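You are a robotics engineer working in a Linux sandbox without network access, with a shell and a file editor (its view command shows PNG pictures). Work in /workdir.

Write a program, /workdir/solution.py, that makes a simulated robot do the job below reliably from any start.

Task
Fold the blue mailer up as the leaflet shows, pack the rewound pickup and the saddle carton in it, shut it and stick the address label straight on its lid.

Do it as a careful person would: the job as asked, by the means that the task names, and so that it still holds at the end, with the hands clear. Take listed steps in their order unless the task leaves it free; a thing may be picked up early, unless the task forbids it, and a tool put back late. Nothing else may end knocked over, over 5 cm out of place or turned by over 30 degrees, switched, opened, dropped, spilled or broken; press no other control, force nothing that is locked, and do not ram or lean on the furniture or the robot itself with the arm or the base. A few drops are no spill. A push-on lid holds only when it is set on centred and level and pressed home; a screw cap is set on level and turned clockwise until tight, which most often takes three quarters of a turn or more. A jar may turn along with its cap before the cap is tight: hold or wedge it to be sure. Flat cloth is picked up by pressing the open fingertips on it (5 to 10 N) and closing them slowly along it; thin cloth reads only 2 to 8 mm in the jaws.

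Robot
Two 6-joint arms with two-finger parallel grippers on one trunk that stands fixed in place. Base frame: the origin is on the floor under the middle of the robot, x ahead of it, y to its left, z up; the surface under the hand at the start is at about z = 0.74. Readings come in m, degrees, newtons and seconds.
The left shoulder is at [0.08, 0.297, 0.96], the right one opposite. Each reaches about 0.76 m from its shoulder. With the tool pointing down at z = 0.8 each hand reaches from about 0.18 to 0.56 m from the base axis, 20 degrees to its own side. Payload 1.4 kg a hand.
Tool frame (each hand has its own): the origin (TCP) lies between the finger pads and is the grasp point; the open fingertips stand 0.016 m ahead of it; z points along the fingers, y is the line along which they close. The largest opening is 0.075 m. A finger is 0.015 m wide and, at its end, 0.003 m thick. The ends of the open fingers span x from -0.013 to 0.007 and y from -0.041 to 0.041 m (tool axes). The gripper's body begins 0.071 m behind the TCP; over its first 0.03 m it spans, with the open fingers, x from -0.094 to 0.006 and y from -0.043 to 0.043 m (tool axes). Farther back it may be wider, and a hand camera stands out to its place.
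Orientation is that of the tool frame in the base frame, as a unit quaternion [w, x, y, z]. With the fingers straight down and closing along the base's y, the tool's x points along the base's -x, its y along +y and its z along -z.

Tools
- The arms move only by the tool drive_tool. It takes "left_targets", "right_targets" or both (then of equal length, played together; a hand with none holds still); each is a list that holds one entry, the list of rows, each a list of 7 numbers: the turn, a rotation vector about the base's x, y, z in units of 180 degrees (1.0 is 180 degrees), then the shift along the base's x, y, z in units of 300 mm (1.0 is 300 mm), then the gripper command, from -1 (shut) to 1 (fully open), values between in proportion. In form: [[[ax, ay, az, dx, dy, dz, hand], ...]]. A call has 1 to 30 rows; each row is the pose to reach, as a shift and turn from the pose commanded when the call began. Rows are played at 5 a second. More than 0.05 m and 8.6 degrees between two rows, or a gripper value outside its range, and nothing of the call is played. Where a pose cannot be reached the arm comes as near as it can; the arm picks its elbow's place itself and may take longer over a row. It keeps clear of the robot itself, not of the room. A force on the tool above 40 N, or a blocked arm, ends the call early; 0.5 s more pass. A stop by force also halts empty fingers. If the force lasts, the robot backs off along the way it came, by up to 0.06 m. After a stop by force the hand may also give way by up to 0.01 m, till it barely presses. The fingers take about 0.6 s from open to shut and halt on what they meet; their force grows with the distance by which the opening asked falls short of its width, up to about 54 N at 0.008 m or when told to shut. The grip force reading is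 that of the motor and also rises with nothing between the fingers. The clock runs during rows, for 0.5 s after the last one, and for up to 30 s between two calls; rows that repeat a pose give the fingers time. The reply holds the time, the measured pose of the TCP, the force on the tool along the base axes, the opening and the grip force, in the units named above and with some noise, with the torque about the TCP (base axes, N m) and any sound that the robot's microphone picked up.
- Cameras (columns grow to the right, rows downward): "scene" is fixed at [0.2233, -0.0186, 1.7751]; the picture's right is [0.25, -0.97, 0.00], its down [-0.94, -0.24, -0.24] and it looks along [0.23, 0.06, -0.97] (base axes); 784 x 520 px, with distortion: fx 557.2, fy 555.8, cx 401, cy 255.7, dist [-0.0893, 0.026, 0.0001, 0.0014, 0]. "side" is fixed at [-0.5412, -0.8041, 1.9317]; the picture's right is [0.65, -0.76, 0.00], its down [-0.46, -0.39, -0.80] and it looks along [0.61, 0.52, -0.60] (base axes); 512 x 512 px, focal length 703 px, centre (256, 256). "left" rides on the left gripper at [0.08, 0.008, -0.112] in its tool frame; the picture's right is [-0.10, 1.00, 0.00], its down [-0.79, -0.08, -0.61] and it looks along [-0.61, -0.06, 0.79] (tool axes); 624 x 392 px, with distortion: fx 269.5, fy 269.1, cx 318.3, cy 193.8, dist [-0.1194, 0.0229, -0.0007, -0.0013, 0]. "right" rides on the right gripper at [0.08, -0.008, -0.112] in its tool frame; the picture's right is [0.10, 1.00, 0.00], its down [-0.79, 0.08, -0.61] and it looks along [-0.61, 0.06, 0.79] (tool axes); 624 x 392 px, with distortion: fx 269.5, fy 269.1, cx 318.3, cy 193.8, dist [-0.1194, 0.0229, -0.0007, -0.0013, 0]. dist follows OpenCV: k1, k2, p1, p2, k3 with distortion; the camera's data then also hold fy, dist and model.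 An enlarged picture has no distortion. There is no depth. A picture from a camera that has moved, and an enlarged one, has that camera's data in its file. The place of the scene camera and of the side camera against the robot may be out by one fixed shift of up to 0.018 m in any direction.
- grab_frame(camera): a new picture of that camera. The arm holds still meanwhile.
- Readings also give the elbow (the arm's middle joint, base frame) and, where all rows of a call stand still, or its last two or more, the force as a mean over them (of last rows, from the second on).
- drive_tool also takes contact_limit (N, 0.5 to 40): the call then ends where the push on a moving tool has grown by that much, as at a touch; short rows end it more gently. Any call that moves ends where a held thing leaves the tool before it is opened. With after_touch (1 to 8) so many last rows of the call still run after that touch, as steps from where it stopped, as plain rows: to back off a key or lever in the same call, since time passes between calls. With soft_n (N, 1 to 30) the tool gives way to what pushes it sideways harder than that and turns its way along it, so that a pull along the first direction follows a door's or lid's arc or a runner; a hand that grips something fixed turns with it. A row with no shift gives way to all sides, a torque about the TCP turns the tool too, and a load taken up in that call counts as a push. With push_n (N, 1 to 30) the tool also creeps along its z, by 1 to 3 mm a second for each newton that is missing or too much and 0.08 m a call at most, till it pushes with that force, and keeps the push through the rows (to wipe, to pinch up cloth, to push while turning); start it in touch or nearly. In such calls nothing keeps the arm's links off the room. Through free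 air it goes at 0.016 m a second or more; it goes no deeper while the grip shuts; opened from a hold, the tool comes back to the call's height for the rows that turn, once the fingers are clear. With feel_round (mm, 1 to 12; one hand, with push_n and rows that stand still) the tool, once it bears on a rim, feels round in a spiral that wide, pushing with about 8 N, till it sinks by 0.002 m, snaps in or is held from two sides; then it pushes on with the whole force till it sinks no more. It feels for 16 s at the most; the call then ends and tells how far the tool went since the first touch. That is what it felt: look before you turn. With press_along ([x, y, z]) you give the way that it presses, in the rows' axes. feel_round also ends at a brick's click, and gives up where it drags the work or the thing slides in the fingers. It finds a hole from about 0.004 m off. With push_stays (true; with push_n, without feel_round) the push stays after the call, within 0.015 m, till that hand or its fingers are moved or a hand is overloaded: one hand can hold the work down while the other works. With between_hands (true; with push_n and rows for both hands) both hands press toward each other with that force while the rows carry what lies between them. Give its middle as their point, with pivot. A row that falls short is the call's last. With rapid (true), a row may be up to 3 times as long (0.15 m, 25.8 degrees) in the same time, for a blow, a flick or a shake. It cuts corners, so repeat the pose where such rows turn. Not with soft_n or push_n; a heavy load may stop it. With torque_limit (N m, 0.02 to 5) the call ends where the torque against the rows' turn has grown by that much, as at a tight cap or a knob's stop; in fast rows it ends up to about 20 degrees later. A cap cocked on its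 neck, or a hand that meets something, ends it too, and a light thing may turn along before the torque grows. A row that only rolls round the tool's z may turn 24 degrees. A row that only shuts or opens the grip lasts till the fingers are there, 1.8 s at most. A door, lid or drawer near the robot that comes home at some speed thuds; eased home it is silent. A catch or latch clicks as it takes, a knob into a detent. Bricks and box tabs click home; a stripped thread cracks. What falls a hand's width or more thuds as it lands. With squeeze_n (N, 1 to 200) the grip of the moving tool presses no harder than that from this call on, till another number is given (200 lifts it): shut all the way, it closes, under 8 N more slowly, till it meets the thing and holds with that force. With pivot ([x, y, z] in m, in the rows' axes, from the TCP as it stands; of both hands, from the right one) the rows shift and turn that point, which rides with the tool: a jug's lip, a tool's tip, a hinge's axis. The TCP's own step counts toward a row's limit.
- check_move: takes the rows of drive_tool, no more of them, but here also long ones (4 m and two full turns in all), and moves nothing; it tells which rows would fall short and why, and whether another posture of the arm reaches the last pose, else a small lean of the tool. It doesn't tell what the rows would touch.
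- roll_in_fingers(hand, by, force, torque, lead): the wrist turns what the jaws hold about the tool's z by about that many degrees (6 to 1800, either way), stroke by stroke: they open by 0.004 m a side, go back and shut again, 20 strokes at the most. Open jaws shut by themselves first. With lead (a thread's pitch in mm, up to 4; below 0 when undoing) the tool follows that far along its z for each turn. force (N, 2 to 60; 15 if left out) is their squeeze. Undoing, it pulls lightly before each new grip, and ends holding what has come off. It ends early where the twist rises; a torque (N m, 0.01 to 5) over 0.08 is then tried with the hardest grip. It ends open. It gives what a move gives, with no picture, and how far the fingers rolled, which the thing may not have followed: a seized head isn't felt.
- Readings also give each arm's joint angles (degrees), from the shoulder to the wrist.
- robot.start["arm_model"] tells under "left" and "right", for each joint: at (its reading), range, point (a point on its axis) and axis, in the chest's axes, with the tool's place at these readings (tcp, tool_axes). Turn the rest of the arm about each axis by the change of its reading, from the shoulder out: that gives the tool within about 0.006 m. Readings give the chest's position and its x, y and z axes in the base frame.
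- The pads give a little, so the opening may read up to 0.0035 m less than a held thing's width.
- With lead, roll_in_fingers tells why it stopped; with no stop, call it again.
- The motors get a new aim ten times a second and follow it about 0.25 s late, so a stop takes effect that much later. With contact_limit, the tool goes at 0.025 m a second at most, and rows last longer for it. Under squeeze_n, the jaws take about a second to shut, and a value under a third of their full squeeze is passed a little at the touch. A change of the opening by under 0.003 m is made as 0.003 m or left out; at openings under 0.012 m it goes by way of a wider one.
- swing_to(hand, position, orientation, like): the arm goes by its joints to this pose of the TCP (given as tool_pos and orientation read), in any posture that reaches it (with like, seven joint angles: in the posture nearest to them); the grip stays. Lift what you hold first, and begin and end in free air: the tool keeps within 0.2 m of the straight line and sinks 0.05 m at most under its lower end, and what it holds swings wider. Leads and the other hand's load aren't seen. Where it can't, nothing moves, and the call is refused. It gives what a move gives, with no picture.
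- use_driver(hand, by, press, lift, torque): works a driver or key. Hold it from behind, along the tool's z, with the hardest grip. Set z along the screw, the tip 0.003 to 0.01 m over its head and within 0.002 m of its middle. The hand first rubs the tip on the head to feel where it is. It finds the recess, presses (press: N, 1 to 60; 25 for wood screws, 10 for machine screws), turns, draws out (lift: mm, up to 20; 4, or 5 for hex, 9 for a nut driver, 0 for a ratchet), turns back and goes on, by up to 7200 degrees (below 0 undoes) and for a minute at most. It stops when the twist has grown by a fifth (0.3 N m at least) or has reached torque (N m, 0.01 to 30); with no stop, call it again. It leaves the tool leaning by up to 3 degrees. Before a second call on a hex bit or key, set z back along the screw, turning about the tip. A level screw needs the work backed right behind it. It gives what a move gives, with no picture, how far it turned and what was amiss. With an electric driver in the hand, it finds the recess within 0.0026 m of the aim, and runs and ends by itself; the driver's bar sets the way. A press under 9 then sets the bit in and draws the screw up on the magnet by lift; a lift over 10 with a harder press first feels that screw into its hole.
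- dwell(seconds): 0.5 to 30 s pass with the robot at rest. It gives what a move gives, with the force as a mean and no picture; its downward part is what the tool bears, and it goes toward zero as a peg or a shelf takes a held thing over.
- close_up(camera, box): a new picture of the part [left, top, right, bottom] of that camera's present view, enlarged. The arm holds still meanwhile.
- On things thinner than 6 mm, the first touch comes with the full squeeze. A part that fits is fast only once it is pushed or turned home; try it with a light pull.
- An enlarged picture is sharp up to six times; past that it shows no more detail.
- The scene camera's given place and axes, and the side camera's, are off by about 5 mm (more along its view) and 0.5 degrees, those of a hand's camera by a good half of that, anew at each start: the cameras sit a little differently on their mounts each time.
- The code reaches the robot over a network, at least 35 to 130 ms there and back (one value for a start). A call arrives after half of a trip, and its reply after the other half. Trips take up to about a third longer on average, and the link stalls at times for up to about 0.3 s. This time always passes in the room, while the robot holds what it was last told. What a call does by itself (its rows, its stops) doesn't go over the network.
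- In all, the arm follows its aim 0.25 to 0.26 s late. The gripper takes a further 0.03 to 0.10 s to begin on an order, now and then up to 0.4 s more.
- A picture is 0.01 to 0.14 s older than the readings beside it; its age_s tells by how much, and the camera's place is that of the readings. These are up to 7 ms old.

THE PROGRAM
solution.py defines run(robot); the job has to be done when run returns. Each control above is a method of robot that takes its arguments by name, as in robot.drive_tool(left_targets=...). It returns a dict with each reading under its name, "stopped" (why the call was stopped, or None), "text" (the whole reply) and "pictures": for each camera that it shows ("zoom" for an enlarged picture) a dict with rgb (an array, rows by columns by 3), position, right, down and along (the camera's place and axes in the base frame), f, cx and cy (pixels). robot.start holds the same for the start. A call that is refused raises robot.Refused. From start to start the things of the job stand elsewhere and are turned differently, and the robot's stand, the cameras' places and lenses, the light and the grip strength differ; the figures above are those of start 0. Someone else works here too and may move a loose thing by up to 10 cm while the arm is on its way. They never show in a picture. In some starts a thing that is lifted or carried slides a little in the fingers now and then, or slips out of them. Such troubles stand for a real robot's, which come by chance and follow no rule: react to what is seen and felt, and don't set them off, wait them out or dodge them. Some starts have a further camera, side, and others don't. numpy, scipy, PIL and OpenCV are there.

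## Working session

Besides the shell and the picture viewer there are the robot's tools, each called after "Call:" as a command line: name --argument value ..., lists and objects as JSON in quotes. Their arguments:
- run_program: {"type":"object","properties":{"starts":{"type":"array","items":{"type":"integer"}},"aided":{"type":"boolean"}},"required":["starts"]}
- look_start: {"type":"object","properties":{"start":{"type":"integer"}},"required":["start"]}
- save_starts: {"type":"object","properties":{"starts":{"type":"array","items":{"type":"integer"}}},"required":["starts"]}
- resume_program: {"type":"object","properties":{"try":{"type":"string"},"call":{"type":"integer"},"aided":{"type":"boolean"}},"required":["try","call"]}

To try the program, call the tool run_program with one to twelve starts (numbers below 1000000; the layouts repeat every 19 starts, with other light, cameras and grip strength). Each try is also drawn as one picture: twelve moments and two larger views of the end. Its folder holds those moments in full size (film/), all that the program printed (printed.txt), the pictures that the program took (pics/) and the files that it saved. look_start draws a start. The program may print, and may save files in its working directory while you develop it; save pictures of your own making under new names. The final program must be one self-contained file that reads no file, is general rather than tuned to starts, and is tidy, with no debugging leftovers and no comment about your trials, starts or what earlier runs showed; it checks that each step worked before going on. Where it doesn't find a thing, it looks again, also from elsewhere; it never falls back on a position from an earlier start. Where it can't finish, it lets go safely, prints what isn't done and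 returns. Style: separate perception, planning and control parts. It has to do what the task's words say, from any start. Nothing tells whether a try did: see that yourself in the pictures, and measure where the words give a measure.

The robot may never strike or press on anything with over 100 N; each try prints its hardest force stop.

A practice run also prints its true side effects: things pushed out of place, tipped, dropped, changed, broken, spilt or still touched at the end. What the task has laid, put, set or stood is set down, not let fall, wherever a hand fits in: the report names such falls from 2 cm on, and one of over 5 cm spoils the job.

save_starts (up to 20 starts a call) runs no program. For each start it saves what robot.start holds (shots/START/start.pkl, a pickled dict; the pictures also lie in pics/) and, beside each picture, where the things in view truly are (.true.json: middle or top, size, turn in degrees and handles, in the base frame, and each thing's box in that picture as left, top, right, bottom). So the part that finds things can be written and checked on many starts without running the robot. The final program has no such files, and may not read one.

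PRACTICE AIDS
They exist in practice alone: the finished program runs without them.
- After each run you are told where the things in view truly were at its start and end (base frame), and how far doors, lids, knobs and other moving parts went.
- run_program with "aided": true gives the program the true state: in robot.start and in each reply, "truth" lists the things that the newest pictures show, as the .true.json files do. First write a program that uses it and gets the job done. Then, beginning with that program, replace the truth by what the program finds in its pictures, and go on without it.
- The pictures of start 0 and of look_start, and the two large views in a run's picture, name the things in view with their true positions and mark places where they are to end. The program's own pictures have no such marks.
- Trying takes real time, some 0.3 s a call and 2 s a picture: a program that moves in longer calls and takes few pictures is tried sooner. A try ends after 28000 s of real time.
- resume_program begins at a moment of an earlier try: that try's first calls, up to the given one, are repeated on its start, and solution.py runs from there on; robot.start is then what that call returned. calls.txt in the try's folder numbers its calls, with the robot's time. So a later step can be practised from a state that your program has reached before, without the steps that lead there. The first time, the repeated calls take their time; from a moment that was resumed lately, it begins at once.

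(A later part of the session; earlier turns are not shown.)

```bash
cd /workdir && sed -n 330,611p src/70_job.py; cat dev/job.py dev/full.py dev/r.py dev/mk.sh
```

```text
                print(f"Trying again to {aim}: {setback}.")
                self.let_go()
                self.locate()
        if not done():
            raise Trouble(f"could not {aim}")


# ======================================================================================
# The job: folding, packing and labelling
# ======================================================================================

class Packer(Handler):
    """Picks up the things that are to be packed and sets them down."""

    def spot(self, name, camera, reach=30, yaws=np.arange(-24, 25, 8)):
        """Look for a thing round where it was, and take it as this camera has it; gives whether it was seen."""
        was = self.things[name]
        frame = find_figure(self.rig.look(camera), FIGURES[name], was[:3, 3], reach, yaw_of(was) + yaws)
        if frame is not None:
            self.note(name, frame)
        return frame is not None

    def search(self, name):
        """Find a thing that is not where it was."""
        self.note(name, self.find(name, *((self.things[name][:3, 3], reach, np.arange(0, 180, 8)) for reach in (130, 400))))
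        self.stow(name)

    def stow(self, name):
        """Count a thing as packed if it lies within the box's walls."""
        berth = inverse(self.mailer.frame) @ self.things[name]
        if self.fast and (np.abs(apply(berth, box_corners(SIZES[name]))[:, :2]) < (HALF_WIDTH + 4, HALF_DEPTH + 8)).all():
            self.packed[name] = berth
            del self.room.blocks[name]

    def picks(self, name):
        """The ways in which a thing can be picked up where it lies, once the mailer is out of the way."""
        elsewhere = self.mailer.moved(pose((2000, 0, TABLE)))
        return [way for way in pick_ways(name, self.things[name]) if best_way(self.rig.arms, self.room, elsewhere, [way])[1]]

    def holds(self, hand, name):
        return abs(self.rig.opening(hand) + 1 - SIZES[name][1]) < 3.5

    def fetch(self, way):
        """Grip a thing where the hand's camera sees it and lift it; gives its pose in the hand."""
        hand, (name, was, pitch, roll, _) = way.hand, way.details
        above = way.strokes(self.mailer)[0][0]
        self.park(OTHER[hand])
        self.unpin(hand)
        self.go(hand, above.pose, above.opening)
        if self.spot(name, hand) and np.linalg.norm((self.things[name] - was)[:3, 3]) < 15:
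            take, lift, _ = pick_stroke(self.mailer, name, self.things[name], pitch, roll)
            self.play(hand, take, hold=4)
            self.play(hand, lift)
            if self.holds(hand, name):
                return inverse(take[-1].pose) @ self.things[name]
            self.play(hand, take[::-1])
        self.search(name)
        raise Setback(f"the {name} was not where it had been")

    def transfer(self, way):
        """Take a thing to its place."""
        hand, arm, name = way.hand, self.rig.arms[way.hand], way.details[0]
        in_hand, (_, (_, *there), back) = self.fetch(way), way.strokes(self.mailer)
        del self.room.blocks[name]
        arm.load = apply(in_hand, box_corners(np.maximum(np.subtract(SIZES[name], 18), 0), (0, 0, 12))[::2])
        self.go(hand, there[0].pose, there[0].opening)
        arm.load = NO_LOAD
        if not back[0].apart and self.observe(hand):
            there, back = ([stop.at(self.mailer.frame) for stop in stops] for stops in (there, back))
        self.play(hand, there)
        arrived = self.holds(hand, name)
        self.play(hand, back[:1], hold=3)
        self.play(hand, back[1:])
        placed = back[0].pose @ in_hand
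        self.note(name, flat_pose(*placed[:2, 3], yaw_of(placed), TABLE))
        if not arrived:
            self.search(name)
            raise Setback(f"the {name} slipped out of the fingers")
        self.stow(name)

    def better_places(self, name):
        """Places to set a thing aside, if it lies where the work will be."""
        now = max(FAR_ENOUGH - distance_from_work(self.mailer, self.things[name]), 0) / 12
        return [place for place in parking_places(self.rig.arms["left"], self.room, self.mailer, name) if place[1] < now - 2.5]

    def clear_table(self):
        for name in sorted(ITEMS, key=lambda name: distance_from_work(self.mailer, self.things[name])):
            self.achieve(f"set the {name} aside", lambda: not self.better_places(name),
                         lambda: self.transfer(self.choose(transfer_ways(self.picks(name), self.better_places(name)[:40:2]))[0]))

    def pack(self):
        def step(name):
            picks = self.picks(name)
            return lambda mailer: transfer_ways(picks, berths(mailer, name))

        for name in ITEMS:
            self.achieve(f"pack the {name}", lambda: name in self.packed,
                         lambda: self.transfer(self.way_for(*(step(name) for name in ITEMS if name not in self.packed))), 5)


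class Job(Packer):
    """The steps of the leaflet."""

    labelled = False

    def get_ready(self):
        self.survey()
        self.achieve("calibrate", lambda: self.rig.arms["left"].zero_error.any(), self.calibrate, 3)
        self.survey()

    def fold(self, name, least, steps, seconds, together=1):
        """Bend a crease, in the first of some steps' ways, until it is seen to rest at an angle."""
        def step():
            self.perform(self.way_for(*steps, together=together), seconds)
            if self.doubts[name] > 9:
                self.locate()

        self.achieve(f"fold the {name}", lambda: self.mailer.angles[name] > least, step, 5)

    def settled(self, *names):
        """Take some creases to stay as they are, since from now on they are hard to see."""
        self.fast |= {name: self.mailer.angles[name] for name in names}

    def raise_walls(self):
        self.fold("back", 32, (raise_ways, lay_ways), 8, together=2)
        self.achieve("raise the front wall", lambda: self.mailer.angles["front"] > 28 and self.mailer.angles["base"] < 10, self.lay_down, 5)
        self.fold("front", 72, (front_ways, overfold_ways), 15)
        self.fold("back", 70, (overfold_ways,), 15)

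    def lay_down(self):
        if self.mailer.angles["base"] < 10:
            self.perform(self.way_for(tip_ways, lay_ways, together=2))
        ways = lay_ways(self.mailer)
        goal = place_for(self.rig.arms, self.room, ways[0].strokes(self.mailer)[-1][-1].mailer, [front_ways, overfold_ways])
        self.perform(self.carrying(ways, goal) or self.choose(ways)[0])

    def fold_ears(self):
        for _, side, wall in itertools.product(range(2), HANDS, ("back", "front")):
            self.fold(f"{side} {wall} ear", 72, (functools.partial(ear_ways, wall=wall, side=side),), 4)
        self.settled(*EARS["front"], *EARS["back"])

    def roll_sides(self):
        for side in HANDS:
            self.achieve(f"latch the {side} wall", lambda: f"{side} inner" in self.fast, functools.partial(self.roll_side, side))
        self.fast |= {"front": 89.5, "back": 91}

    def roll_side(self, side):
        steps = [functools.partial(ways, side=side) for ways in (stand_ways, roll_ways)]
        self.fold(f"{side} outer", 25, steps, 4)
        self.perform(self.way_for(steps[1]), finish=functools.partial(self.latch, side))

    def latch(self, side, hand, pinch):
        """Pinch a rolled wall so that its tab lies over the slot; then lightly, and slide down it to drag the tab in."""
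        def at(down, opening, force=0.0):
            return Stop(pose(-down * Z) @ pinch.pose, self.mailer, opening, -force * Z, speed=30)

        rig, clicks = self.rig, self.rig.clicks
        for squeeze in (11, 9, 14):
            rig.follow(hand, [at(0, 0)], 5)
            rig.follow(hand, [at(0, 15)], 3)
            rig.follow(hand, [at(0, 0)], 8, squeeze_n=squeeze)
            for force in LATCH_FORCES:
                rig.follow(hand, [at(force / 2.5, 0, force)], 2)
                if rig.clicks > clicks or pinch.pose[2, 3] - rig.tip(hand)[2, 3] > 10:
                    break
            rig.follow(hand, [at(14, 0), at(14, 15), at(0, 15)], squeeze_n=200)
            if rig.clicks > clicks:
                self.fast |= dict.fromkeys(side_parts(side), 90)
                return

    def fold_flaps(self):
        self.fold("tuck", 54, (tuck_ways,), 5)
        self.settled("tuck")
        for side in HANDS:
            self.fold(f"{side} wing", 80, (functools.partial(wing_ways, side=side),), 4)
            self.settled(f"{side} wing")

    def is_shut(self):
        return self.mailer.angles["lid"] > 83

    def look_with(self, ways, others=None):
        """Take a picture from the best of some outlooks and fit the mailer to it; gives the picture."""
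        way, ((stop,), _, _) = self.choose(ways, others)
        if others is None:
            self.make_room(way.hand, [stop])
        self.go(way.hand, stop.pose, 0)
        view = self.rig.look(way.hand)
        self.fit(view, self.mailer)
        return view

    def inspect_lid(self):
        """Look along the lid's hinge, since a lid that is ajar stands out from there; gives the picture."""
        self.fast.pop("lid", None)
        self.doubts["lid"] = 12.0
        view = self.look_with([Way(hand, hand == "right", look_stroke, (0, 0, 40), (SIDE[hand], 0, 1)) for hand in HANDS])
        if self.is_shut():
            self.settled("lid")
        return view

    def shut_lid(self):
        def step():
            if self.mailer.angles["lid"] < 66 and not self.labelled:
                peels = self.peels()
                way = self.way_for(shut_ways, lambda mailer: stick_ways(mailer, peels))
                self.perform(way, 15, lambda *_: self.fast.update(tuck=90))
            else:
                self.perform(self.choose(press_ways(self.mailer, [(0, -30, 0)]))[0])
            self.inspect_lid()

        self.achieve("shut the lid", lambda: "lid" in self.fast, step)

    def label_on_feeder(self):
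        return self.things["feeder"] @ pose(LABEL_ON_FEEDER)

    def peels(self):
        """The ways in which the label can be peeled off the feeder."""
        return [way for way in peel_ways(self.label_on_feeder()) if best_way(self.rig.arms, self.room, self.mailer, [way])[1]]

    def peel(self, grip):
        above = peel_stroke(self.mailer, self.label_on_feeder(), grip)[0][0]
        self.park("left")
        self.go("right", above.pose, above.opening)
        amiss = read_label(self.rig.look("right"), self.label_on_feeder())
        if amiss is None:
            self.note("feeder", self.find("feeder", HAUNTS["feeder"]))
            raise Setback("the label was not where it had been")
        self.note("feeder", self.label_on_feeder() @ amiss @ inverse(pose(LABEL_ON_FEEDER)))
        take, there, back = peel_stroke(self.mailer, self.label_on_feeder(), grip)
        self.play("right", take, hold=4)
        self.play("right", there + back)
        if read_label(self.rig.look("right"), self.label_on_feeder()) is not None:
            raise Setback("the label did not come off the feeder")

    def label_in_hand(self, way):
        """How the label is off its expected place in the right hand's fingers, as the left hand's camera sees it."""
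        as_right_has_it, hanging = self.mailer, hanging_label(way.details[0][0] + LABEL_DROOP, LABEL_HOVER)
        others = swept(self.rig.arms["right"], sum(way.strokes(self.mailer), []))
        view = self.look_with([Way("left", 0, look_stroke, (10, 10, 100), hanging[:3, 2] + Z / 2)], others)
        amiss, self.mailer = read_label(view, self.mailer.frame @ hanging), as_right_has_it
        return np.eye(4) if amiss is None else amiss

    def stick_label(self):
        peels = self.peels()
        way = self.way_for(lambda mailer: stick_ways(mailer, peels))
        self.peel(*way.details)
        self.approach("right", way.strokes(self.mailer)[0])
        self.play("right", way.strokes(self.mailer)[0][:1])
        take, there, back = self.choose([Way("right", 0, stick_stroke, *way.details, self.label_in_hand(way))])[1]
        self.play("right", take + there)
        self.labelled, self.pins["right"] = True, there[-1:] + back
        self.pin("left", best_help(self.rig.arms, self.room, way, there[-1:] + back)[1])
        self.unpin("right")

    def label(self):
        self.achieve("stick the label on", lambda: self.labelled, self.stick_label)
        rows = [(LABEL_ON_LID[0], y, opening) for opening in (0, 38) for y in np.linspace(35, -33, 6)]
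        self.perform(self.choose(press_ways(self.mailer, rows))[0])

    def finish(self):
        """See that the lid stays shut and that the label is on it, and take the hands clear."""
        amiss = read_label(self.inspect_lid(), self.mailer.frame @ pose(LABEL_ON_LID))
        self.shut_lid()
        for hand in HANDS:
            self.park(hand)
        if amiss is None or abs(yaw_of(amiss)) > 6:
            raise Trouble("the label is not straight on the lid")


def run(robot):
    job = Job(robot)
    steps = {"find the things": job.get_ready, "clear the table": job.clear_table, "raise the front and back walls": job.raise_walls,
             "fold the ears in": job.fold_ears, "roll the side walls over": job.roll_sides, "pack": job.pack,
             "fold the tuck and the wings": job.fold_flaps, "shut the lid": job.shut_lid, "stick the label on": job.label,
             "check the parcel": job.finish}
    try:
        for name, step in list(steps.items()):
            step()
            del steps[name]
        print("The mailer is packed, shut and labelled.")
    except (Trouble, robot.Refused) as trouble:
        print(f"Stopped: {trouble}. Not done: {'; '.join(steps)}.")
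        job.let_go()
# ---------------- dev job
Final=Job; final_run=run
class Job(Final):
    every=99; quiet=True; fix=np.eye(4); last=None
    def __init__(s,robot): Final.__init__(s,Spy(robot))
    def calibrate(s):
        Final.calibrate(s); cal=s.rig.calibration; spy=s.rig.robot
        print('cal',np.round(np.percentile([float(np.std(edge_errors(v,e,s.mailer.frame,cal.camera_frame(v)))) for v,e in cal.sightings],(50,100)),1),len(cal.sightings))
        if spy.truth: s.fix=s.mailer.frame@inverse(spy.frame())
        cal.fingertips={h:[] for h in HANDS}
    def fit(s,view,old):
        dd=dict(s.doubts); t=time.time(); ok=Final.fit(s,view,old); spy=s.rig.robot; d=inverse(old.frame)@s.mailer.frame; A=s.mailer.angles; e=''
        if spy.truth:
            keep(s,view,old,dd)
            if 'blue mailer' in spy.fresh and ok:
                m=inverse(s.mailer.frame)@s.fix@spy.frame()
                if np.linalg.norm(m[:2,3])>7 or abs(yaw_of(m))>3: e=f' OFF{np.round(m[:2,3]).astype(int).tolist()}y{yaw_of(m):.0f}'
                elif spy.truth['blue mailer']['tilt']<3: s.fix=blend(s.fix,s.mailer.frame@inverse(spy.frame()),0.5)
        T={k:a for k,a in spy.angles().items() if k in spy.fresh}
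        print(f'[{spy.n}] {"seen" if ok else "UNSEEN"} {(view.hand or "s")[0]} d{np.round(d[:3,3]).astype(int).tolist()}y{yaw_of(d):.0f}{e}'.replace(', ',','),' '.join(f'{SHORT[k]}={a:.0f}'+(f'?{s.doubts[k]:.0f}' if s.doubts[k]>6 else '')+(f'!{T[k]:.0f}' if abs(T.get(k,a)-a)>4 else '') for k,a in A.items() if k not in s.fast and (abs(a)>3.5 or abs(T.get(k,a)-a)>4)))
        if getattr(s,'cheat',0): s.mailer=s.mailer.folded({k:a for k,a in T.items() if k not in s.fast})
        return ok
    def choose(s,ways,others=None):
        t=time.time()
        try: way,st=Final.choose(s,ways,others)
        except Trouble: diagnose(s,ways,4,others); raise
        if way is s.last: return way,st
        s.last=way; a,b=st[0][0].mailer.frame,sum(st,[])[-1].mailer.frame; P=lambda f:f'({f[0,3]:.0f},{f[1,3]:.0f},{yaw_of(f):.0f})'
        print(f'WAY {way.hand} {way.maker.__name__}{str([round(float(d)) if isinstance(d,float) else d for d in way.details if not isinstance(d,(dict,np.ndarray,list))]).replace(" ","")} {P(a)}{"" if np.allclose(a,b) else "->"+P(b)}',s.attitude(sum(st,[]))); return way,st
    def pin(s,hand,pin): Final.pin(s,hand,pin); s.show('pin '+s.attitude([pin])+' ',hand,s.pins[hand][0])
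    def true_item(s,name):
        t=s.rig.robot.truth.get({'pickup':'rewound pickup','carton':'saddle carton','feeder':'label feeder','leaflet':'leaflet'}[name]); return f"{np.round(np.array(t['centre'])*1000).astype(int).tolist()} {t['yaw']:.0f} t{t.get('tilt')}" if t else '-'
    def survey(s):
        Final.survey(s); print('survey',s.room.near_edge,s.room.left_edge,*[f'{n}{np.round(f[:2,3]).astype(int).tolist()}{yaw_of(f):.0f}/{s.true_item(n)}' for n,f in s.things.items() if n!='leaflet'])
    def transfer(s,way):
        name=way.details[0]; print('transfer',name,way.hand,way.details[2:4]); Final.transfer(s,way); b=s.things[name]; print('moved',name,'->',b[:2,3],round(yaw_of(b)),name in s.packed); checkpoint(s,s.rig,str(s.rig.robot.n))
    def spot(s,name,cam,*a):
        was=s.things[name]; ok=Final.spot(s,name,cam,*a); b=s.things[name]; print(f'[{s.rig.robot.n}] spot',name,cam,ok,b[:2,3],round(yaw_of(b)),'d',(b-was)[:2,3],'true',s.true_item(name)); return ok
    def show(s,tag,hand,stop=None):
        rig=s.rig; spy=rig.robot; I=inverse(s.mailer.frame); T=I@rig.tip(hand); want=(stop.mailer if stop else s.mailer).angles
        e=I[:3,:3]@(rig.tip(hand)-stop.pose)[:3,3] if stop else np.zeros(0); r=lambda v:str(np.round(v).astype(int).tolist()).replace(' ',''); M=''
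        if 'blue mailer' in spy.fresh:
            m=inverse((stop.mailer if stop else s.mailer).frame)@s.fix@spy.frame(); M=f' M{r(m[:2,3])}y{yaw_of(m):.0f}t{spy.truth["blue mailer"]["tilt"]}'
        print(f'[{spy.n}] {tag} {hand[0]}{r(T[:3,3])} e{r(e)} F{r(I[:3,:3]@rig.force(hand))} o{rig.opening(hand):.1f}{M}',
              ' '.join(f'{SHORT[k]}={a:.0f}/{want[k]:.0f}' for k,a in spy.angles().items() if k in spy.fresh and k not in s.fast and max(abs(a-s.mailer.angles[k]),abs(a-want[k]))>4.5))
    def attitude(s,stops):
        I=inverse(s.mailer.frame); f=lambda v: f'{np.degrees(np.arctan2(v[1],v[0])):.0f}'
        o=[f'{np.degrees(np.arccos(min(-T[2,2],1))):.0f}@{f(-T[:3,2])}c{f(T[:3,0])}' for T in (I@x.pose for x in stops)]
        o=[x for i,x in enumerate(o) if i==0 or x!=o[i-1]]
        return ' '.join(o if len(o)<5 else [o[int(i)] for i in np.linspace(0,len(o)-1,4)])
    def zoom(s,h,name,r=35): save(s.rig.look(h,s.rig.tip(h)[:3,3],r),name)
    def play(s,hand,stops,hold=1):
        for i in range(0,len(stops),s.every):
            part=stops[i:i+s.every]; s.rig.follow(hand,part,hold); s.show(f'{i+len(part)}/{len(stops)}',hand,part[-1])
        if stops: s.expect(stops[-1].mailer)
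    def push(s,hand,stops,holding):
        f=s.rig.follow; o=OTHER[hand]; held=s.rig.tip(o)
        def follow(h,st,*a,**k):
            r=f(h,st,*a,**k)
            if h==hand and (getattr(s,'loud',0) or st[0].mailer is stops[-1].mailer):
                I=inverse(s.mailer.frame); d=s.rig.tip(o); x=''
                if holding: x=f' H{np.round(I[:3,:3]@(d-held)[:3,3]).astype(int).tolist()}r{np.round(I[:3,:3]@turn_between(held,d)).astype(int).tolist()}o{s.rig.opening(o):.1f}'.replace(', ',',')
                s.show(f'push {np.linalg.norm(st[0].force):.1f}N{x}',h,st[0])
            return r
        s.rig.follow=follow
        try: Final.push(s,hand,stops,holding)
        finally: del s.rig.follow
    def latch(s,side,hand,pinch):
        f=s.rig.follow
        def follow(h,st,*a,**k):
            r=f(h,st,*a,**k); s.show('latch',h,st[-1]); return r
        if s.every<9: s.rig.follow=follow
        try: Final.latch(s,side,hand,pinch)
        finally: s.rig.__dict__.pop('follow',0)
    def perform(s,way,*a,**k):
        Final.perform(s,way,*a,**k); checkpoint(s,s.rig,str(s.rig.robot.n))
    def way_for(s,*steps,**k):
        t=time.time(); c=best_way(s.rig.arms,s.room,s.mailer,steps[0](s.mailer),helped=True)[0]
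        print('cost',round(c,1))
        if c>7: diagnose(s,steps[0](s.mailer),1)
        return Final.way_for(s,*steps,**k)
STEPS='get_ready clear_table raise_walls fold_ears roll_sides pack fold_flaps shut_lid label finish'.split()
def do(j,first='get_ready',last='finish'):
    """Run some steps with the log in log.txt and a short account printed."""
    import sys,io,contextlib,traceback
    class Tee:
        def __init__(s): s.f=open('log.txt','w'); s.out=sys.stdout
        def write(s,t):
            s.f.write(t); s.f.flush()
            if t.startswith('Trying'): s.out.write(f'[{j.rig.robot.n}] '+t[16:110]+'\n')
        def flush(s): pass
    t=time.time(); marks=[]; err=''; SPY[:]=[j]
    with contextlib.redirect_stdout(Tee()):
        try:
            for name in STEPS[STEPS.index(first):STEPS.index(last)+1]:
                print('=====',name); getattr(j,name)(); checkpoint(j,j.rig,name); marks.append(f'{name}:{j.rig.robot.n}')
        except Exception as e:
            err=f'FAILED {name} [{j.rig.robot.n}] {e!r}'[:200]; print(''.join(traceback.format_exc().splitlines(1)[-9:])); checkpoint(j,j.rig,'fail')
    print(*marks,err or 'OK',f'{time.time()-t:.0f}s')
def keep(j,v,old,doubts):
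    spy=j.rig.robot; os.makedirs('views',exist_ok=True)
    d={k:getattr(v,k) for k in ('frame','given','focal','centre','dist','hand')}; d['jpg']=cv2.imencode('.jpg',v.rgb,[1,97])[1]
    d|=dict(truth=j.fix@spy.frame(),angles=j.mailer.angles|{k:a for k,a in spy.angles().items() if k in spy.fresh},fresh=set(spy.fresh),guess=(old.frame,old.angles),doubts=doubts,balls=[j.rig.balls(h)[0] for h in HANDS],things=dict(j.things),fast=dict(j.fast),packed=dict(j.packed))
    pickle.dump(d,open(f'views/{spy.n:03d}.pkl','wb'))
def resume(robot,*paths):
    def off(p):
        r=Un(open('/workdir/runs/'+p,'rb')).load()[0].rig.reply; return sum(np.abs(np.subtract(r[k],robot.start[k])).sum() for k in ('left_tool_pos','right_tool_pos'))
    path=min(paths,key=off); print('from',path)
    j,spy=restore(robot,'/workdir/runs/'+path); j.rig.robot=spy; j.rig.reply=robot.start; j.mailer=j.mailer.folded({})
    for a in j.rig.arms.values(): a.load=NO_LOAD
    upgrade(j)
    return j
def why(arm,room,stops,others=None):
    for i,st in enumerate(stops):
        ok=np.flatnonzero(np.isfinite(st.cost)); q,js=arm.solve(st.poses[ok]); g=js>4; o=f'stop {i}: n {len(ok)} joints ok {g.sum()} (best {js.max(initial=-99):.0f})'
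        if g.any():
            b=arm.balls(q[g],st.opening); sl=room.slack(b,st.mailer,st.touch,st.ignore,others); k=sl.argmax(); o+=f' room ok {(sl>-3).sum()} (best {sl.max():.1f})'
            if sl.max()<0:
                c=b[k]; parts={n:st.mailer.distances(c,[n])-BALL_RADII-(CLEAR_IN_TOUCH if n in st.touch else CLEAR) for n in PANELS if n not in st.ignore}
                parts|={n:B.distances(c)-BALL_RADII-CLEAR for n,B in (room.blocks|{'platform':PLATFORM}).items() if n not in st.ignore}
                parts['table']=c[:,2]-BALL_RADII-TABLE-(CLEAR_IN_TOUCH if 'table' in st.touch else CLEAR)
                o+=' '+' '.join(f'{n}:{v.min():.0f}(back {BALL_BACK[v.argmin()]:.0f})' for n,v in parts.items() if v.min()<0)
            if (sl>-3).any(): continue
        print(o)
    for n in range(1,len(stops)+1):
        if not np.isfinite(plan_stroke(arm,room,stops[:n],others)): print('dies at',n-1); break
    I=inverse(stops[0].mailer.frame); f=lambda v: f'{np.degrees(np.arctan2(v[1],v[0])):.0f}'
    for k in (max(n-2,0),n-1):
        st=stops[k]; c=rate(arm,room,st,np.arange(len(st.cost)),others); o=np.argsort(c)[:8]
        print(k,np.isfinite(c).sum(),[f'{np.degrees(np.arccos(min(-T[2,2],1))):.0f}@{f(-T[:3,2])}c{f(T[:3,0])}:{x:.1f}' for T,x in zip(I@st.poses[o],c[o])])
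def reason(arm,room,st,others=None):
    ok=np.flatnonzero(np.isfinite(st.cost)); q,js=arm.solve(st.poses[ok]); g=js>4
    if not g.any():
        k=js.argmax(); d=np.degrees(np.minimum(q[k]-arm.limits[:,0],arm.limits[:,1]-q[k])); return f'j{d.argmin()}:{js[k]:.0f}'
    b=arm.balls(q[g],st.opening); sl=room.slack(b,st.mailer,st.touch,st.ignore,others); c=b[sl.argmax()]
    if sl.max()>room.least: return 'turn'
    parts={SHORT.get(n,n):st.mailer.distances(c,[n])-BALL_RADII-(CLEAR_IN_TOUCH if n in st.touch else CLEAR) for n in PANELS if n not in st.ignore}
    parts|={n:B.distances(c)-BALL_RADII-(14 if n=='platform' else CLEAR) for n,B in (room.blocks|{'platform':PLATFORM}).items() if n not in st.ignore}
    parts['table']=c[:,2]-BALL_RADII-TABLE-(CLEAR_IN_TOUCH if 'table' in st.touch else CLEAR)
    n=min(parts,key=lambda n:parts[n].min()); return f'{n}:{parts[n].min():.0f}b{BALL_BACK[parts[n].argmin()]:.0f}'
def diagnose(j,ways,n=8,others=None):
    got=[]
    for w in ways:
        k,h,c=[d for d in w.details if not isinstance(d,(dict,np.ndarray))],w.hand,w.cost
        stops=sum(w.strokes(j.mailer),[]); arm=j.rig.arms[h]
        bad=[i for i,st in enumerate(stops) if not np.isfinite(rate(arm,j.room,st,np.flatnonzero(np.isfinite(st.cost)),others)).any()]
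        got.append((len(bad)+c/10,h,k,bad,stops))
    for _,h,k,bad,stops in sorted(got,key=lambda g:g[0])[:n]:
        print(h[0],k,len(stops),' '.join(f'{i}={reason(j.rig.arms[h],j.room,stops[i],others)}' for i in bad[:7]) or f'{plan_stroke(j.rig.arms[h],j.room,stops,others):.1f}')
def upgrade(j):
    j.every=99; j.rig.unsure=set(HANDS); j.room.least=-6.0

_plan_route=plan_route
def plan_route(*a):
    t=time.time()
    try: return _plan_route(*a)
    except Trouble:
        with open(f'route_{int(time.time())%10000}.pkl','wb') as f: Pk(f).dump(a)
        raise
    finally:
        if time.time()-t>3: print(f'route took {time.time()-t:.0f}s')
def peek(j,hand):
    """dev: a side view of the box with a free hand"""
    s=SIDE[hand]; arm=j.rig.arms[hand]
    for lean,d in itertools.product((30,20,10,0),(190,220,160)):
        tip=j.mailer.frame@pose((s*d,-25,60),turn(Y,s*lean)@turn(Z,90+90*s)@DOWN); q,sl=arm.solve(tip)
        if sl>5 and j.room.slack(arm.balls(q[None],75),j.mailer,others=j.rig.claims(OTHER[hand]))[0]>5:
            j.go(hand,tip,75); return True

_read_label=read_label; SPY=[]
def read_label(view,e):
    a=_read_label(view,e)
    if SPY:
        j=SPY[0]; spy=j.rig.robot; t=spy.truth.get('address label'); os.makedirs('labels',exist_ok=True)
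        pickle.dump((dict(frame=view.frame,given=view.given,focal=view.focal,centre=view.centre,dist=view.dist,hand=view.hand,jpg=cv2.imencode('.jpg',view.rgb,[1,97])[1],balls=[j.rig.balls(h)[0] for h in HANDS],e=e,t=t,M=j.mailer.frame)),open(f'labels/{spy.n:03d}.pkl','wb'))
        print(f'[{spy.n}] label amiss',a if a is None else (a[:2,3],round(yaw_of(a),1)),'exp',(inverse(j.mailer.frame)@e)[:3,3],'true',t and (apply(inverse(spy.frame()),np.array(t['centre'])*1000),round(t['yaw']-yaw_of(spy.frame()),1),t['tilt']))
    return a
def run(robot):
    watchdog(3600); do(Job(robot))
def run(robot):
    watchdog(600)
    j=resume(robot,'099_start25/ck_fold_ears.pkl','099_start30/ck_fold_ears.pkl','099_start35/ck_fold_ears.pkl')
    Job.play_=Job.play
    Job.play=lambda s,hand,stops,hold=1:(setattr(s,'every',1 if len(stops)>8 else 99),Job.play_(s,hand,stops,hold),setattr(s,'every',1))[1]
    sh=Job.show
    Job.show=lambda s,tag,*a:sh(s,tag+' {front:.1f}/{back:.1f}/{lid:.0f}'.format(**s.rig.robot.angles()),*a)
    for side in HANDS:
        j.roll_side(side)
        if f'{side} inner' not in j.fast: break

#!/bin/bash
cd /workdir; cat src/*.py dev/harness.py dev/job.py "$@" > solution.py; python3 -m py_compile solution.py; date +%T
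```

```bash
cd /workdir && cp -r src /tmp/src_0620 && cat /tmp/t3.py; cat dev/off.py; sed -n 236,256p src/55_strokes.py; ls runs/099_start37 runs/099_start25; grep -n "rise\|loosen\|bent(" src/*.py
```

```text
import sys; sys.path.insert(0,'/workdir/dev'); from off import *
def trace(j,way,st,panel,walls=None):
    arm=j.rig.arms[way.hand]; st=sum(st,[]); out=[]
    for a,b in zip(st,st[1:]):
        row=[]
        for sh in (0,0.25,0.5,0.75):
            p=blend(a.pose,b.pose,sh); m=a.mailer.folded({k:a.mailer.angles[k]*(1-sh)+sh*b.mailer.angles[k] for k in PANELS})
            if walls: m=m.folded(walls)
            c=arm.balls(arm.solve(p)[0][None],a.opening*(1-sh)+b.opening*sh)[0]
            d=m.distances(c,[panel])-BALL_RADII; row.append((d.min(),BALL_BACK[d.argmin()]))
        out.append(f'{row[0][0]:.0f}|{min(row)[0]:.0f}b{min(row)[1]:.0f}')
    print('  ',*out)
if __name__=='__main__':
  for path in ('099_start37/ck_150.pkl','099_start24/ck_raise_walls.pkl','099_start25/ck_raise_walls.pkl','099_start21/ck_raise_walls.pkl'):
    j=job(path); upgrade(j)
    for side in HANDS:
        if j.mailer.angles[f'{side} back ear']>60: continue
        for back in (None,66):
            m=j.mailer if back is None else j.mailer.folded({'back':back})
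            c,w,st=best_way(j.rig.arms,j.room.lenient(),m,ear_ways(m,'back',side))
            print(path,side,round(m.angles['back']),round(c,1))
            if w: print('  ',j.attitude(sum(st,[]))); trace(j,w,st,f'{side} wing')
# offline use: from off import *
import os,glob
_src=''.join(open(f).read() for f in sorted(glob.glob('/workdir/src/*.py'))+['/workdir/dev/harness.py','/workdir/dev/job.py'])
exec(compile(_src,'all','exec'),globals())
def load(path):
    o=Un(open('/workdir/runs/'+path,'rb')).load()
    return o
def job(path):
    j,n,truth=load(path); j.truth=truth; return j
    return [*side_creases(side), f"{side} front ear", f"{side} back ear"]


def flap_stop(mailer, side, sign, part, reach, wall, hem, lean, opening=0.0, inward=0.0, up=0.0, gap=0.0, speed=35):
    """The inner finger on a side flap's inner wall, or the outer finger on its outer wall; the fingers close across the creases."""
    s, (outer, top, inner), panel = SIDE[side], side_creases(side), f"{side} {part}"
    ears = [f"{side} {wall} ear" for wall in EARS]
    angles = {outer: wall, top: min(hem, 90), inner: hem - 90} | dict.fromkeys(ears, wall)
    state = mailer.folded({name: max(angle, mailer.angles[name]) for name, angle in angles.items()})
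    attitudes = np.array([grip_axes(outer, 90 - lean, s * slant, sign) for slant in range(-40, 11, 10)])
    stop = push_stop(state, panel, (PANELS[panel].hinge[0] + s * reach, 0), 0, gap, OUTER, sign if panel == inner else -sign, opening,
                     ("table", outer, top, inner), attitudes, speed=speed, ignore=(outer, top, inner, *ears) if panel == outer else ())
    stop.force = mailer.direction(-s * inward, 0, up)
    return stop


def stand_stroke(mailer, side, sign):
    """Get a finger under a side flap while the mailer is tilted, lift it until its outer wall stands, and bend its top crease."""
    stop = functools.partial(flap_stop, mailer, side, sign, "inner")
    take = [stop(75, 18, 0, 56, gap=25), stop(40, 18, 0, 58, gap=9)]
    there = [stop(40, wall, hem, 60, 0, inward, up) for wall, hem, inward, up in (
runs/099_start25:
calls.txt
ck_100.pkl
ck_107.pkl
ck_118.pkl
ck_129.pkl
ck_144.pkl
ck_152.pkl
ck_163.pkl
ck_173.pkl
ck_180.pkl
ck_192.pkl
ck_202.pkl
ck_213.pkl
ck_221.pkl
ck_237.pkl
ck_245.pkl
ck_261.pkl
ck_272.pkl
ck_283.pkl
ck_290.pkl
ck_297.pkl
ck_304.pkl
ck_48.pkl
ck_65.pkl
ck_79.pkl
ck_92.pkl
ck_clear_table.pkl
ck_fail.pkl
ck_fold_ears.pkl
ck_get_ready.pkl
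ck_raise_walls.pkl
film
film.png
log.txt
pics
printed.txt
solution.py
views

runs/099_start37:
calls.txt
ck_102.pkl
ck_112.pkl
ck_124.pkl
ck_135.pkl
ck_142.pkl
ck_150.pkl
ck_160.pkl
ck_175.pkl
ck_191.pkl
ck_217.pkl
ck_228.pkl
ck_236.pkl
ck_263.pkl
ck_273.pkl
ck_289.pkl
ck_300.pkl
ck_337.pkl
ck_352.pkl
ck_388.pkl
ck_401.pkl
ck_413.pkl
ck_425.pkl
ck_48.pkl
ck_56.pkl
ck_69.pkl
ck_77.pkl
ck_88.pkl
ck_96.pkl
ck_clear_table.pkl
ck_fail.pkl
ck_fold_ears.pkl
ck_get_ready.pkl
ck_raise_walls.pkl
film
film.png
log.txt
pics
printed.txt
solution.py
views
src/20_things.py:98:    def rise(self, name):
src/45_tracking.py:122:    def __init__(self, mailer, edges, errors, surprise):
src/45_tracking.py:124:        self.score = edges.support(1.5) - np.minimum(surprise ** 2, 9).sum() / 2
src/55_strokes.py:33:    The fingers close across a plane that rises from the crease at the slope, and slant within that plane."""
src/55_strokes.py:62:def bent(mailer, shares, slope):
src/55_strokes.py:87:    stops += [stop(bent(mailer, shares, part * slope), beyond=5, press=7, lift=1.5 + part, speed=10 + 15 * part) for part in (0.1, 0.3, 0.5, 0.75, 1)]
src/55_strokes.py:102:        stops.append(stop(bent(mailer, shares, part * slope), 12 + (78 - slope) * (part - 0.25) / 0.75, part,
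src/70_job.py:278:    def loosen(self, panel):
src/70_job.py:281:            if self.mailer.rise(panel) < (12 if panel.endswith("inner") else 5):
src/70_job.py:299:            self.loosen(way.lifts)
```

```bash
cd /workdir && cat src/20_things.py src/60_control.py
```

```text
# ======================================================================================
# Models of the things
# ======================================================================================

TABLE = 740.0
CARD = 2.6
HALF_WIDTH, HALF_DEPTH, WALL = 83.3, 51.5, 58.0
LID_END = 209.4
FULL_FOLD = 141.0
SIZES = {"pickup": (92, 19, 16), "carton": (72, 44, 17), "feeder": (120, 118, 75), "label": (60, 80, 0)}
ITEMS = ("carton", "pickup")
LID_TOP = 60.5
LABEL_ON_FEEDER, LABEL_ON_LID = (0, -42.7, 75), (22, 1, LID_TOP)
LEAFLET_SLOPE = 58.0


class Panel:
    """A flat piece of the blank: its outline there, and the crease that joins it to its parent."""

    def __init__(self, parent, hinge, outward, outline):
        self.parent = parent
        self.hinge = np.array([*hinge, CARD / 2])
        self.outward = np.array([*outward, 0.0])
        self.axis = np.cross(self.outward, Z)
        self.outline = np.array(outline, float)
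        if cv2.contourArea(self.outline.astype(np.float32), oriented=True) < 0:
            self.outline = self.outline[::-1]
        hull = cv2.convexHull(self.outline.astype(np.float32))[:, 0].astype(float)
        along = unit(np.roll(hull, -1, 0) - hull)
        self.normals = np.c_[along[:, 1], -along[:, 0]]
        self.limits = (self.normals * hull).sum(1)
        on_crease = np.abs((self.outline - hinge) @ outward) < 1
        self.stiffness = 0.021 * np.ptp(self.outline[on_crease] @ self.axis[:2]) if parent else 0.0


def cut_panels():
    def mirrored(half):
        return half + [(-x, y) for x, y in half[::-1] if x > 0.01]

    panels = {
        "base": Panel(None, (0, HALF_DEPTH), (0, -1), rectangle(-HALF_WIDTH, HALF_WIDTH, -HALF_DEPTH, HALF_DEPTH)),
        "front": Panel("base", (0, -HALF_DEPTH), (0, -1),
                       mirrored(arc((0, -109.6), 11, 90, 0, 5) + [(80, -109.6), (80, -HALF_DEPTH)])),
        "back": Panel("base", (0, HALF_DEPTH), (0, 1), rectangle(-80, 80, HALF_DEPTH, 109.4)),
        "lid": Panel("back", (0, 109.4), (0, 1), rectangle(-72.5, 72.5, 109.4, 209.4)),
        "tuck": Panel("lid", (0, 209.4), (0, 1), mirrored([(67.3, 209.4)] + arc((46.3, 240.3), 21, 0, 90, 5))),
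    }
    ear = [(80, 55), (123.5, 55), (127.5, 59), (127.5, 92), (102, 106), (80, 107.3)]
    wing = [(72.5, 112.5), (79, 113.5), (86, 116.5), (94.5, 122.3), (103, 130.5), (113, 143.5), (121, 155),
            (121, 185.5), (72.5, 202.5)]
    for name, s in SIDE.items():
        def add(part, parent, hinge_x, outline):
            panels[f"{name} {part}"] = Panel(parent, (s * hinge_x, 0), (s, 0), [(s * x, y) for x, y in outline])
        add("front ear", "front", 80, [(x, -y) for x, y in ear])
        add("back ear", "back", 80, ear)
        add("outer", "base", HALF_WIDTH, rectangle(HALF_WIDTH, 141.3, -52.9, 52.9))
        add("top", f"{name} outer", 141.3, rectangle(141.3, 148.1, -48.7, 48.7))
        add("inner", f"{name} top", 148.1, [(148.1, -48.4), (204.3, -45.8), (204.3, 45.8), (148.1, 48.4)])
        add("wing", "lid", 72, wing)
    return panels


PANELS = cut_panels()
CREASES = [name for name in PANELS if name != "base"]
EARS = {wall: [f"{side} {wall} ear" for side in SIDE] for wall in ("front", "back")}


class Mailer:
    """The mailer's place on the table and the angle of each crease; the base's angle tips it back over its rear edge."""

    def __init__(self, frame, angles=None):
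        self.frame = frame
        self.angles = dict.fromkeys(PANELS, 0.0) | (angles or {})
        self.frames = None

    def folded(self, angles):
        return Mailer(self.frame, self.angles | angles)

    def moved(self, frame):
        return Mailer(frame, self.angles)

    def panel_frames(self):
        """For each panel, the pose that takes its points from the flat blank to the room."""
        if self.frames is None:
            self.frames = {}
            for name, panel in PANELS.items():
                axes = turn(panel.axis, self.angles[name])
                self.frames[name] = self.frames.get(panel.parent, self.frame) @ pose(panel.hinge - axes @ panel.hinge, axes)
        return self.frames

    def point(self, x, y, z=0.0):
        return apply(self.frame, (x, y, z))

    def top(self):
        frames = self.panel_frames()
        return max((panel.outline @ frames[name][2, :2]).max() + frames[name][2, 3] for name, panel in PANELS.items()) + CARD

    def rise(self, name):
        """How high above the table the underside of a panel's free edge is."""
        panel = PANELS[name]
        edge = panel.outline[np.argmax(panel.outline @ panel.outward[:2])]
        return apply(self.panel_frames()[name], (*edge, 0))[2] - self.frame[2, 3]

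    def direction(self, x, y, z=0.0):
        return self.frame[:3, :3] @ (x, y, z)

    def torque(self, name, angle):
        """What it takes, in N mm, to bend a crease from where it rests to this angle."""
        return PANELS[name].stiffness * np.clip(angle - self.angles[name] + 3, 0, angle / 2 + 6)

    def sprung_back(self, angles, held=False):
        """The mailer after creases were bent to these angles and let go: they keep about half."""
        share = 0.58 if held else 0.52
        return self.folded({name: max(self.angles[name], share * angle - 3) for name, angle in angles.items()})

    def distances(self, points, names=PANELS, within=np.inf):
        """How far each point is from the nearest of these panels; exact up to the given distance."""
        frames = self.panel_frames()
        nearest = np.full(len(points), np.inf, points.dtype)
        for name in names:
            panel, frame = PANELS[name], frames[name].astype(points.dtype)
            above = np.abs(points @ frame[:3, 2] - frame[:3, 3] @ frame[:3, 2] - CARD / 2) - CARD / 2
            near = np.flatnonzero(above < within)
            flat = frame[:3, :2].T @ (points[near] - frame[:3, 3]).T
            beside = (panel.normals.astype(points.dtype) @ flat - panel.limits.astype(points.dtype)[:, None]).max(0)
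            nearest[near] = np.minimum(nearest[near], np.hypot(np.maximum(beside, 0), np.maximum(above[near], 0)))
        return nearest


class Block:
    """A box-shaped thing or obstacle; the frame's origin is its middle."""

    def __init__(self, frame, size):
        self.frame, self.size = frame, np.array(size, float)
        self.top = frame[2, 3] + np.abs(frame[2, :3]) @ self.size / 2

    def distances(self, points):
        frame = self.frame.astype(points.dtype)
        beyond = np.abs(frame[:3, :3].T @ (points - frame[:3, 3]).T) - self.size.astype(points.dtype)[:, None] / 2
        return np.sqrt((np.maximum(beyond, 0) ** 2).sum(0)) + np.minimum(beyond.max(0), 0)


def obstacle(name, frame):
    """The block that a thing fills, from its pose on the table."""
    if name == "leaflet":
        return Block(frame @ pose(axes=turn(X, LEAFLET_SLOPE)) @ pose((0, 151, -60)), (440, 302, 120))
    if name == "feeder":
        return Block(frame @ pose((0, -12, 37.5)), (120, 142, 75))
    return Block(frame @ pose((0, 0, SIZES[name][2] / 2)), SIZES[name])


def spheres_in(name, frame):
    """Spheres (x, y, z, radius) that roughly fill a thing that is to be packed."""
    length, width, height = SIZES[name]
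    middles = itertools.product(np.linspace(8 - length / 2, length / 2 - 8, 7), np.linspace(8 - width / 2, width / 2 - 8, 3), [height / 2])
    return np.c_[apply(frame, list(middles)), np.full(21, 12.0)]


# ======================================================================================
# Control
# ======================================================================================

HARDEST_PUSH = 8.5


class Rig:
    """Drives the arms along true fingertip poses and takes calibrated pictures."""

    def __init__(self, robot):
        self.robot = robot
        self.reply = start = robot.start
        self.arms = {hand: Arm(hand, start["arm_model"][hand], start["chest position"]) for hand in HANDS}
        self.calibration = Calibration(self.arms)
        self.lenses = {name: View(picture) for name, picture in start["pictures"].items()}
        self.mounts = {hand: inverse(self.read_tip(hand)) @ self.lenses[hand].given for hand in HANDS}
        self.command = {hand: self.read_tip(hand) for hand in HANDS}
        self.grip = dict.fromkeys(HANDS, FULL_OPENING)
        self.unsure = set()
        self.clicks = 0

    def read_tip(self, hand):
        w, x, y, z = self.reply[f"{hand}_orientation"]
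        axes = Rotation.from_quat([x, y, z, w]).as_matrix()
        return pose(1000 * np.array(self.reply[f"{hand}_tool_pos"]), axes) @ TIP_IN_TOOL

    def motor(self, hand):
        return np.radians(np.array(self.reply[f"{hand}_joint angles"])[REAL_JOINTS])

    def tip(self, hand):
        """Where the fingertips truly are."""
        arm = self.arms[hand]
        return arm.forward(arm.true_joints(arm.solve(self.read_tip(hand))[0]))

    def opening(self, hand):
        return 1000 * self.reply[f"{hand}_opening"]

    def force(self, hand):
        return np.array(self.reply[f"{hand}_wrist_force"])

    def balls(self, hand):
        return self.arms[hand].balls(self.arms[hand].solve(self.tip(hand))[0][None], self.opening(hand))

    def claims(self, hand):
        """The spheres that the other arm has to keep clear of: where this one is, and where it is told to be."""
        arm = self.arms[hand]
        return np.concatenate([self.balls(hand), arm.balls(arm.solve(self.command[hand])[0][None], self.opening(hand))])

    def commanded(self, hand, stop):
        """The pose to command so that the fingertips truly come to a stop's pose and press with its force."""
        arm = self.arms[hand]
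        q, slack = arm.solve(stop.pose)
        if slack < -12:
            raise Trouble(f"a pose is out of the {hand} arm's reach")
        return arm.forward(arm.aim(q, stop.force))

    def follow(self, hand, stops, hold=1, **options):
        """Move a hand through some stops and keep it at the last for some rows; gives False if the robot cut the move short."""
        poses = np.array([self.command[hand]] + [self.commanded(hand, stop) for stop in stops])
        grips = np.array([self.grip[hand]] + [stop.opening for stop in stops])
        steps = np.array([stop.speed for stop in stops]) / 5
        durations = [np.linalg.norm(np.diff(poses[:, :3, 3], axis=0), axis=1) / np.minimum(steps, 42),
                     np.linalg.norm(turn_between(poses[:-1], poses[1:]), axis=1) / np.minimum(steps * 0.6, 7.5),
                     np.abs(np.diff(grips)) / (2 * steps)]
        clock = np.r_[0, np.cumsum(1e-6 + np.max(durations, 0))]
        times = np.r_[np.linspace(0, clock[-1], int(np.ceil(clock[-1])) + 1)[1:], [clock[-1]] * hold]
        places = np.interp(times, clock, np.arange(len(clock)))
        legs = np.minimum(places.astype(int), len(stops) - 1)
        rows = [(blend(*poses[leg:leg + 2], place - leg), grip) for leg, place, grip in zip(legs, places, np.interp(times, clock, grips))]
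        nudges = 0
        while rows:
            played, why = self.send(hand, rows[:30], **options)
            rows = rows[played:]
            if "out of reach" in why and nudges < 6:
                nudges, away = nudges + 1, self.arms[hand].mirror * Y if "other arm" in why else X
                rows = [(pose((3 + nudges) * max(1 - i / 10, 0) * away) @ tip, grip) for i, (tip, grip) in enumerate(rows)]
            elif why and "left the tool" not in why:
                return False
            if why:
                rows = self.lead_in(hand, *rows[0]) + rows[1:]
        return True

    def push(self, hand, stops, holding=None):
        """Follow stops that press on the card; where the fingers lag, press harder until they get there.

        If the other hand holds the card at a stop, it takes up the push, and the stops go along as far as it gives."""
        def given(stop):
            return self.tip(other) @ inverse(held) @ stop.pose if holding else stop.pose

        arm, other, more = self.arms[hand], OTHER[hand], 0.0
        held = self.tip(other)
        for stop in stops:
            way, q = unit(stop.force if stop.toward is None else stop.toward), arm.solve(stop.pose)[0]
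            give, planned = (arm.forward(q + arm.lead(q, way)) - stop.pose)[:3, 3] @ way, stop.force @ way
            for _ in range(4):
                more = np.clip(more, -planned, HARDEST_PUSH - planned)
                if holding:
                    self.follow(other, [Stop(holding.pose, stop.mailer, 0, holding.force - stop.force * (1, 1, 0), speed=150)], hold=0)
                self.follow(hand, [Stop(given(stop), stop.mailer, stop.opening, stop.force + more * way, speed=stop.speed)], hold=0)
                lag, hardest = (given(stop) - self.tip(hand))[:3, 3] @ way, planned + more > HARDEST_PUSH - 0.1
                more += 0.9 * lag / give
                if lag < 3 or hardest:
                    break

    def lead_in(self, hand, tip, grip):
        """Rows from the present command to another that is near."""
        return [(blend(self.command[hand], tip, share), grip) for share in (0.25, 0.5, 0.75, 1)]

    def send(self, hand, rows, **options):
        """Play (pose, opening) rows; gives how many were played and, if not all, why."""
        before = self.command[hand]
        start, tools = before @ inverse(TIP_IN_TOOL), np.array([tip for tip, _ in rows]) @ inverse(TIP_IN_TOOL)
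        targets = np.c_[turn_between(start, tools) / 180, (tools - start)[:, :3, 3] / 300, [2 * grip / FULL_OPENING - 1 for _, grip in rows]]
        self.reply = self.robot.drive_tool(**{f"{hand}_targets": [targets.tolist()]}, **options)
        self.clicks += "click" in self.reply["text"]
        short = re.search(r"out of reach.*?row (\d+)(.*?)(?:short by ([\d.]+) m|$)", self.reply["text"], re.M)
        why = self.reply["stopped"] or (short[0] if short else "")
        row = re.search(r"row (\d+)", why)
        last = min(int(row[1]), len(rows)) - 1 if row else len(rows) - 1
        self.command[hand], self.grip[hand] = rows[last]
        if self.reply["stopped"]:
            self.take_readings(renew=OTHER[hand] if "left the tool" in why else None)
        elif short:
            before = rows[last - 1][0] if last else before
            step = np.linalg.norm((self.command[hand] - before)[:3, 3]) + 1e-6
            self.command[hand] = blend(self.command[hand], before, min(1000 * float(short[3] or 0) / step, 1))
            self.unsure.add(hand)
        return last + (not why), why

    def take_readings(self, renew):
        """After a stop both arms are told to stay where they are; one of them may have its push renewed."""
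        pushing, self.command = self.command, {hand: self.read_tip(hand) for hand in HANDS}
        self.unsure = set(HANDS)
        if renew and np.linalg.norm((pushing[renew] - self.command[renew])[:3, 3]) > 8:
            self.send(renew, self.lead_in(renew, pushing[renew], self.grip[renew]))

    def settle(self, hand):
        """After a stop or a row that fell short it is not known just where a hand is told to be; in free air, tell it anew."""
        if hand in self.unsure:
            tip = self.read_tip(hand)
            with contextlib.suppress(self.robot.Refused):
                self.reply = self.robot.swing_to(hand=hand, position=self.reply[f"{hand}_tool_pos"], like=self.reply[f"{hand}_joint angles"],
                                                 orientation=self.reply[f"{hand}_orientation"])
            self.command[hand] = tip
            self.unsure.remove(hand)

    def wait(self, seconds):
        self.reply = self.robot.dwell(seconds=seconds)

    def look(self, camera, around=None, radius=None):
        """A picture, enlarged to a ball round a point if one is given."""
        if around is None:
            self.reply = self.reply | self.robot.grab_frame(camera=camera)
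            return self.placed(View(self.reply["pictures"][camera]), camera)
        lens = self.lenses[camera]
        frame = self.camera_frame(camera)
        half = radius * lens.focal[0] / np.linalg.norm(around - frame[:3, 3]) * lens.size / lens.size[1]
        half = np.clip(half, lens.size / 12, lens.size / 2 - 1)
        middle = np.clip(lens.project(around, frame), half, lens.size - half)
        self.reply = self.reply | self.robot.close_up(camera=camera, box=[int(v) for v in (*middle - half, *middle + half)])
        return self.placed(View(self.reply["pictures"]["zoom"]), camera)

    def camera_frame(self, camera):
        mount = small_motion(self.calibration.mounts.get(camera, np.zeros(6)))
        return (self.tip(camera) @ self.mounts[camera] if camera in HANDS else self.lenses[camera].given) @ mount

    def placed(self, view, camera):
        if camera in HANDS:
            arm = self.arms[camera]
            view.hand, view.mount = camera, self.mounts[camera]
            view.motor = arm.solve(self.read_tip(camera))[0]
            view.sag = arm.sag(view.motor)
        view.frame = self.camera_frame(camera)
        view.arms = np.concatenate([np.c_[self.balls(hand)[0], BALL_RADII] for hand in HANDS])
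        return view
```

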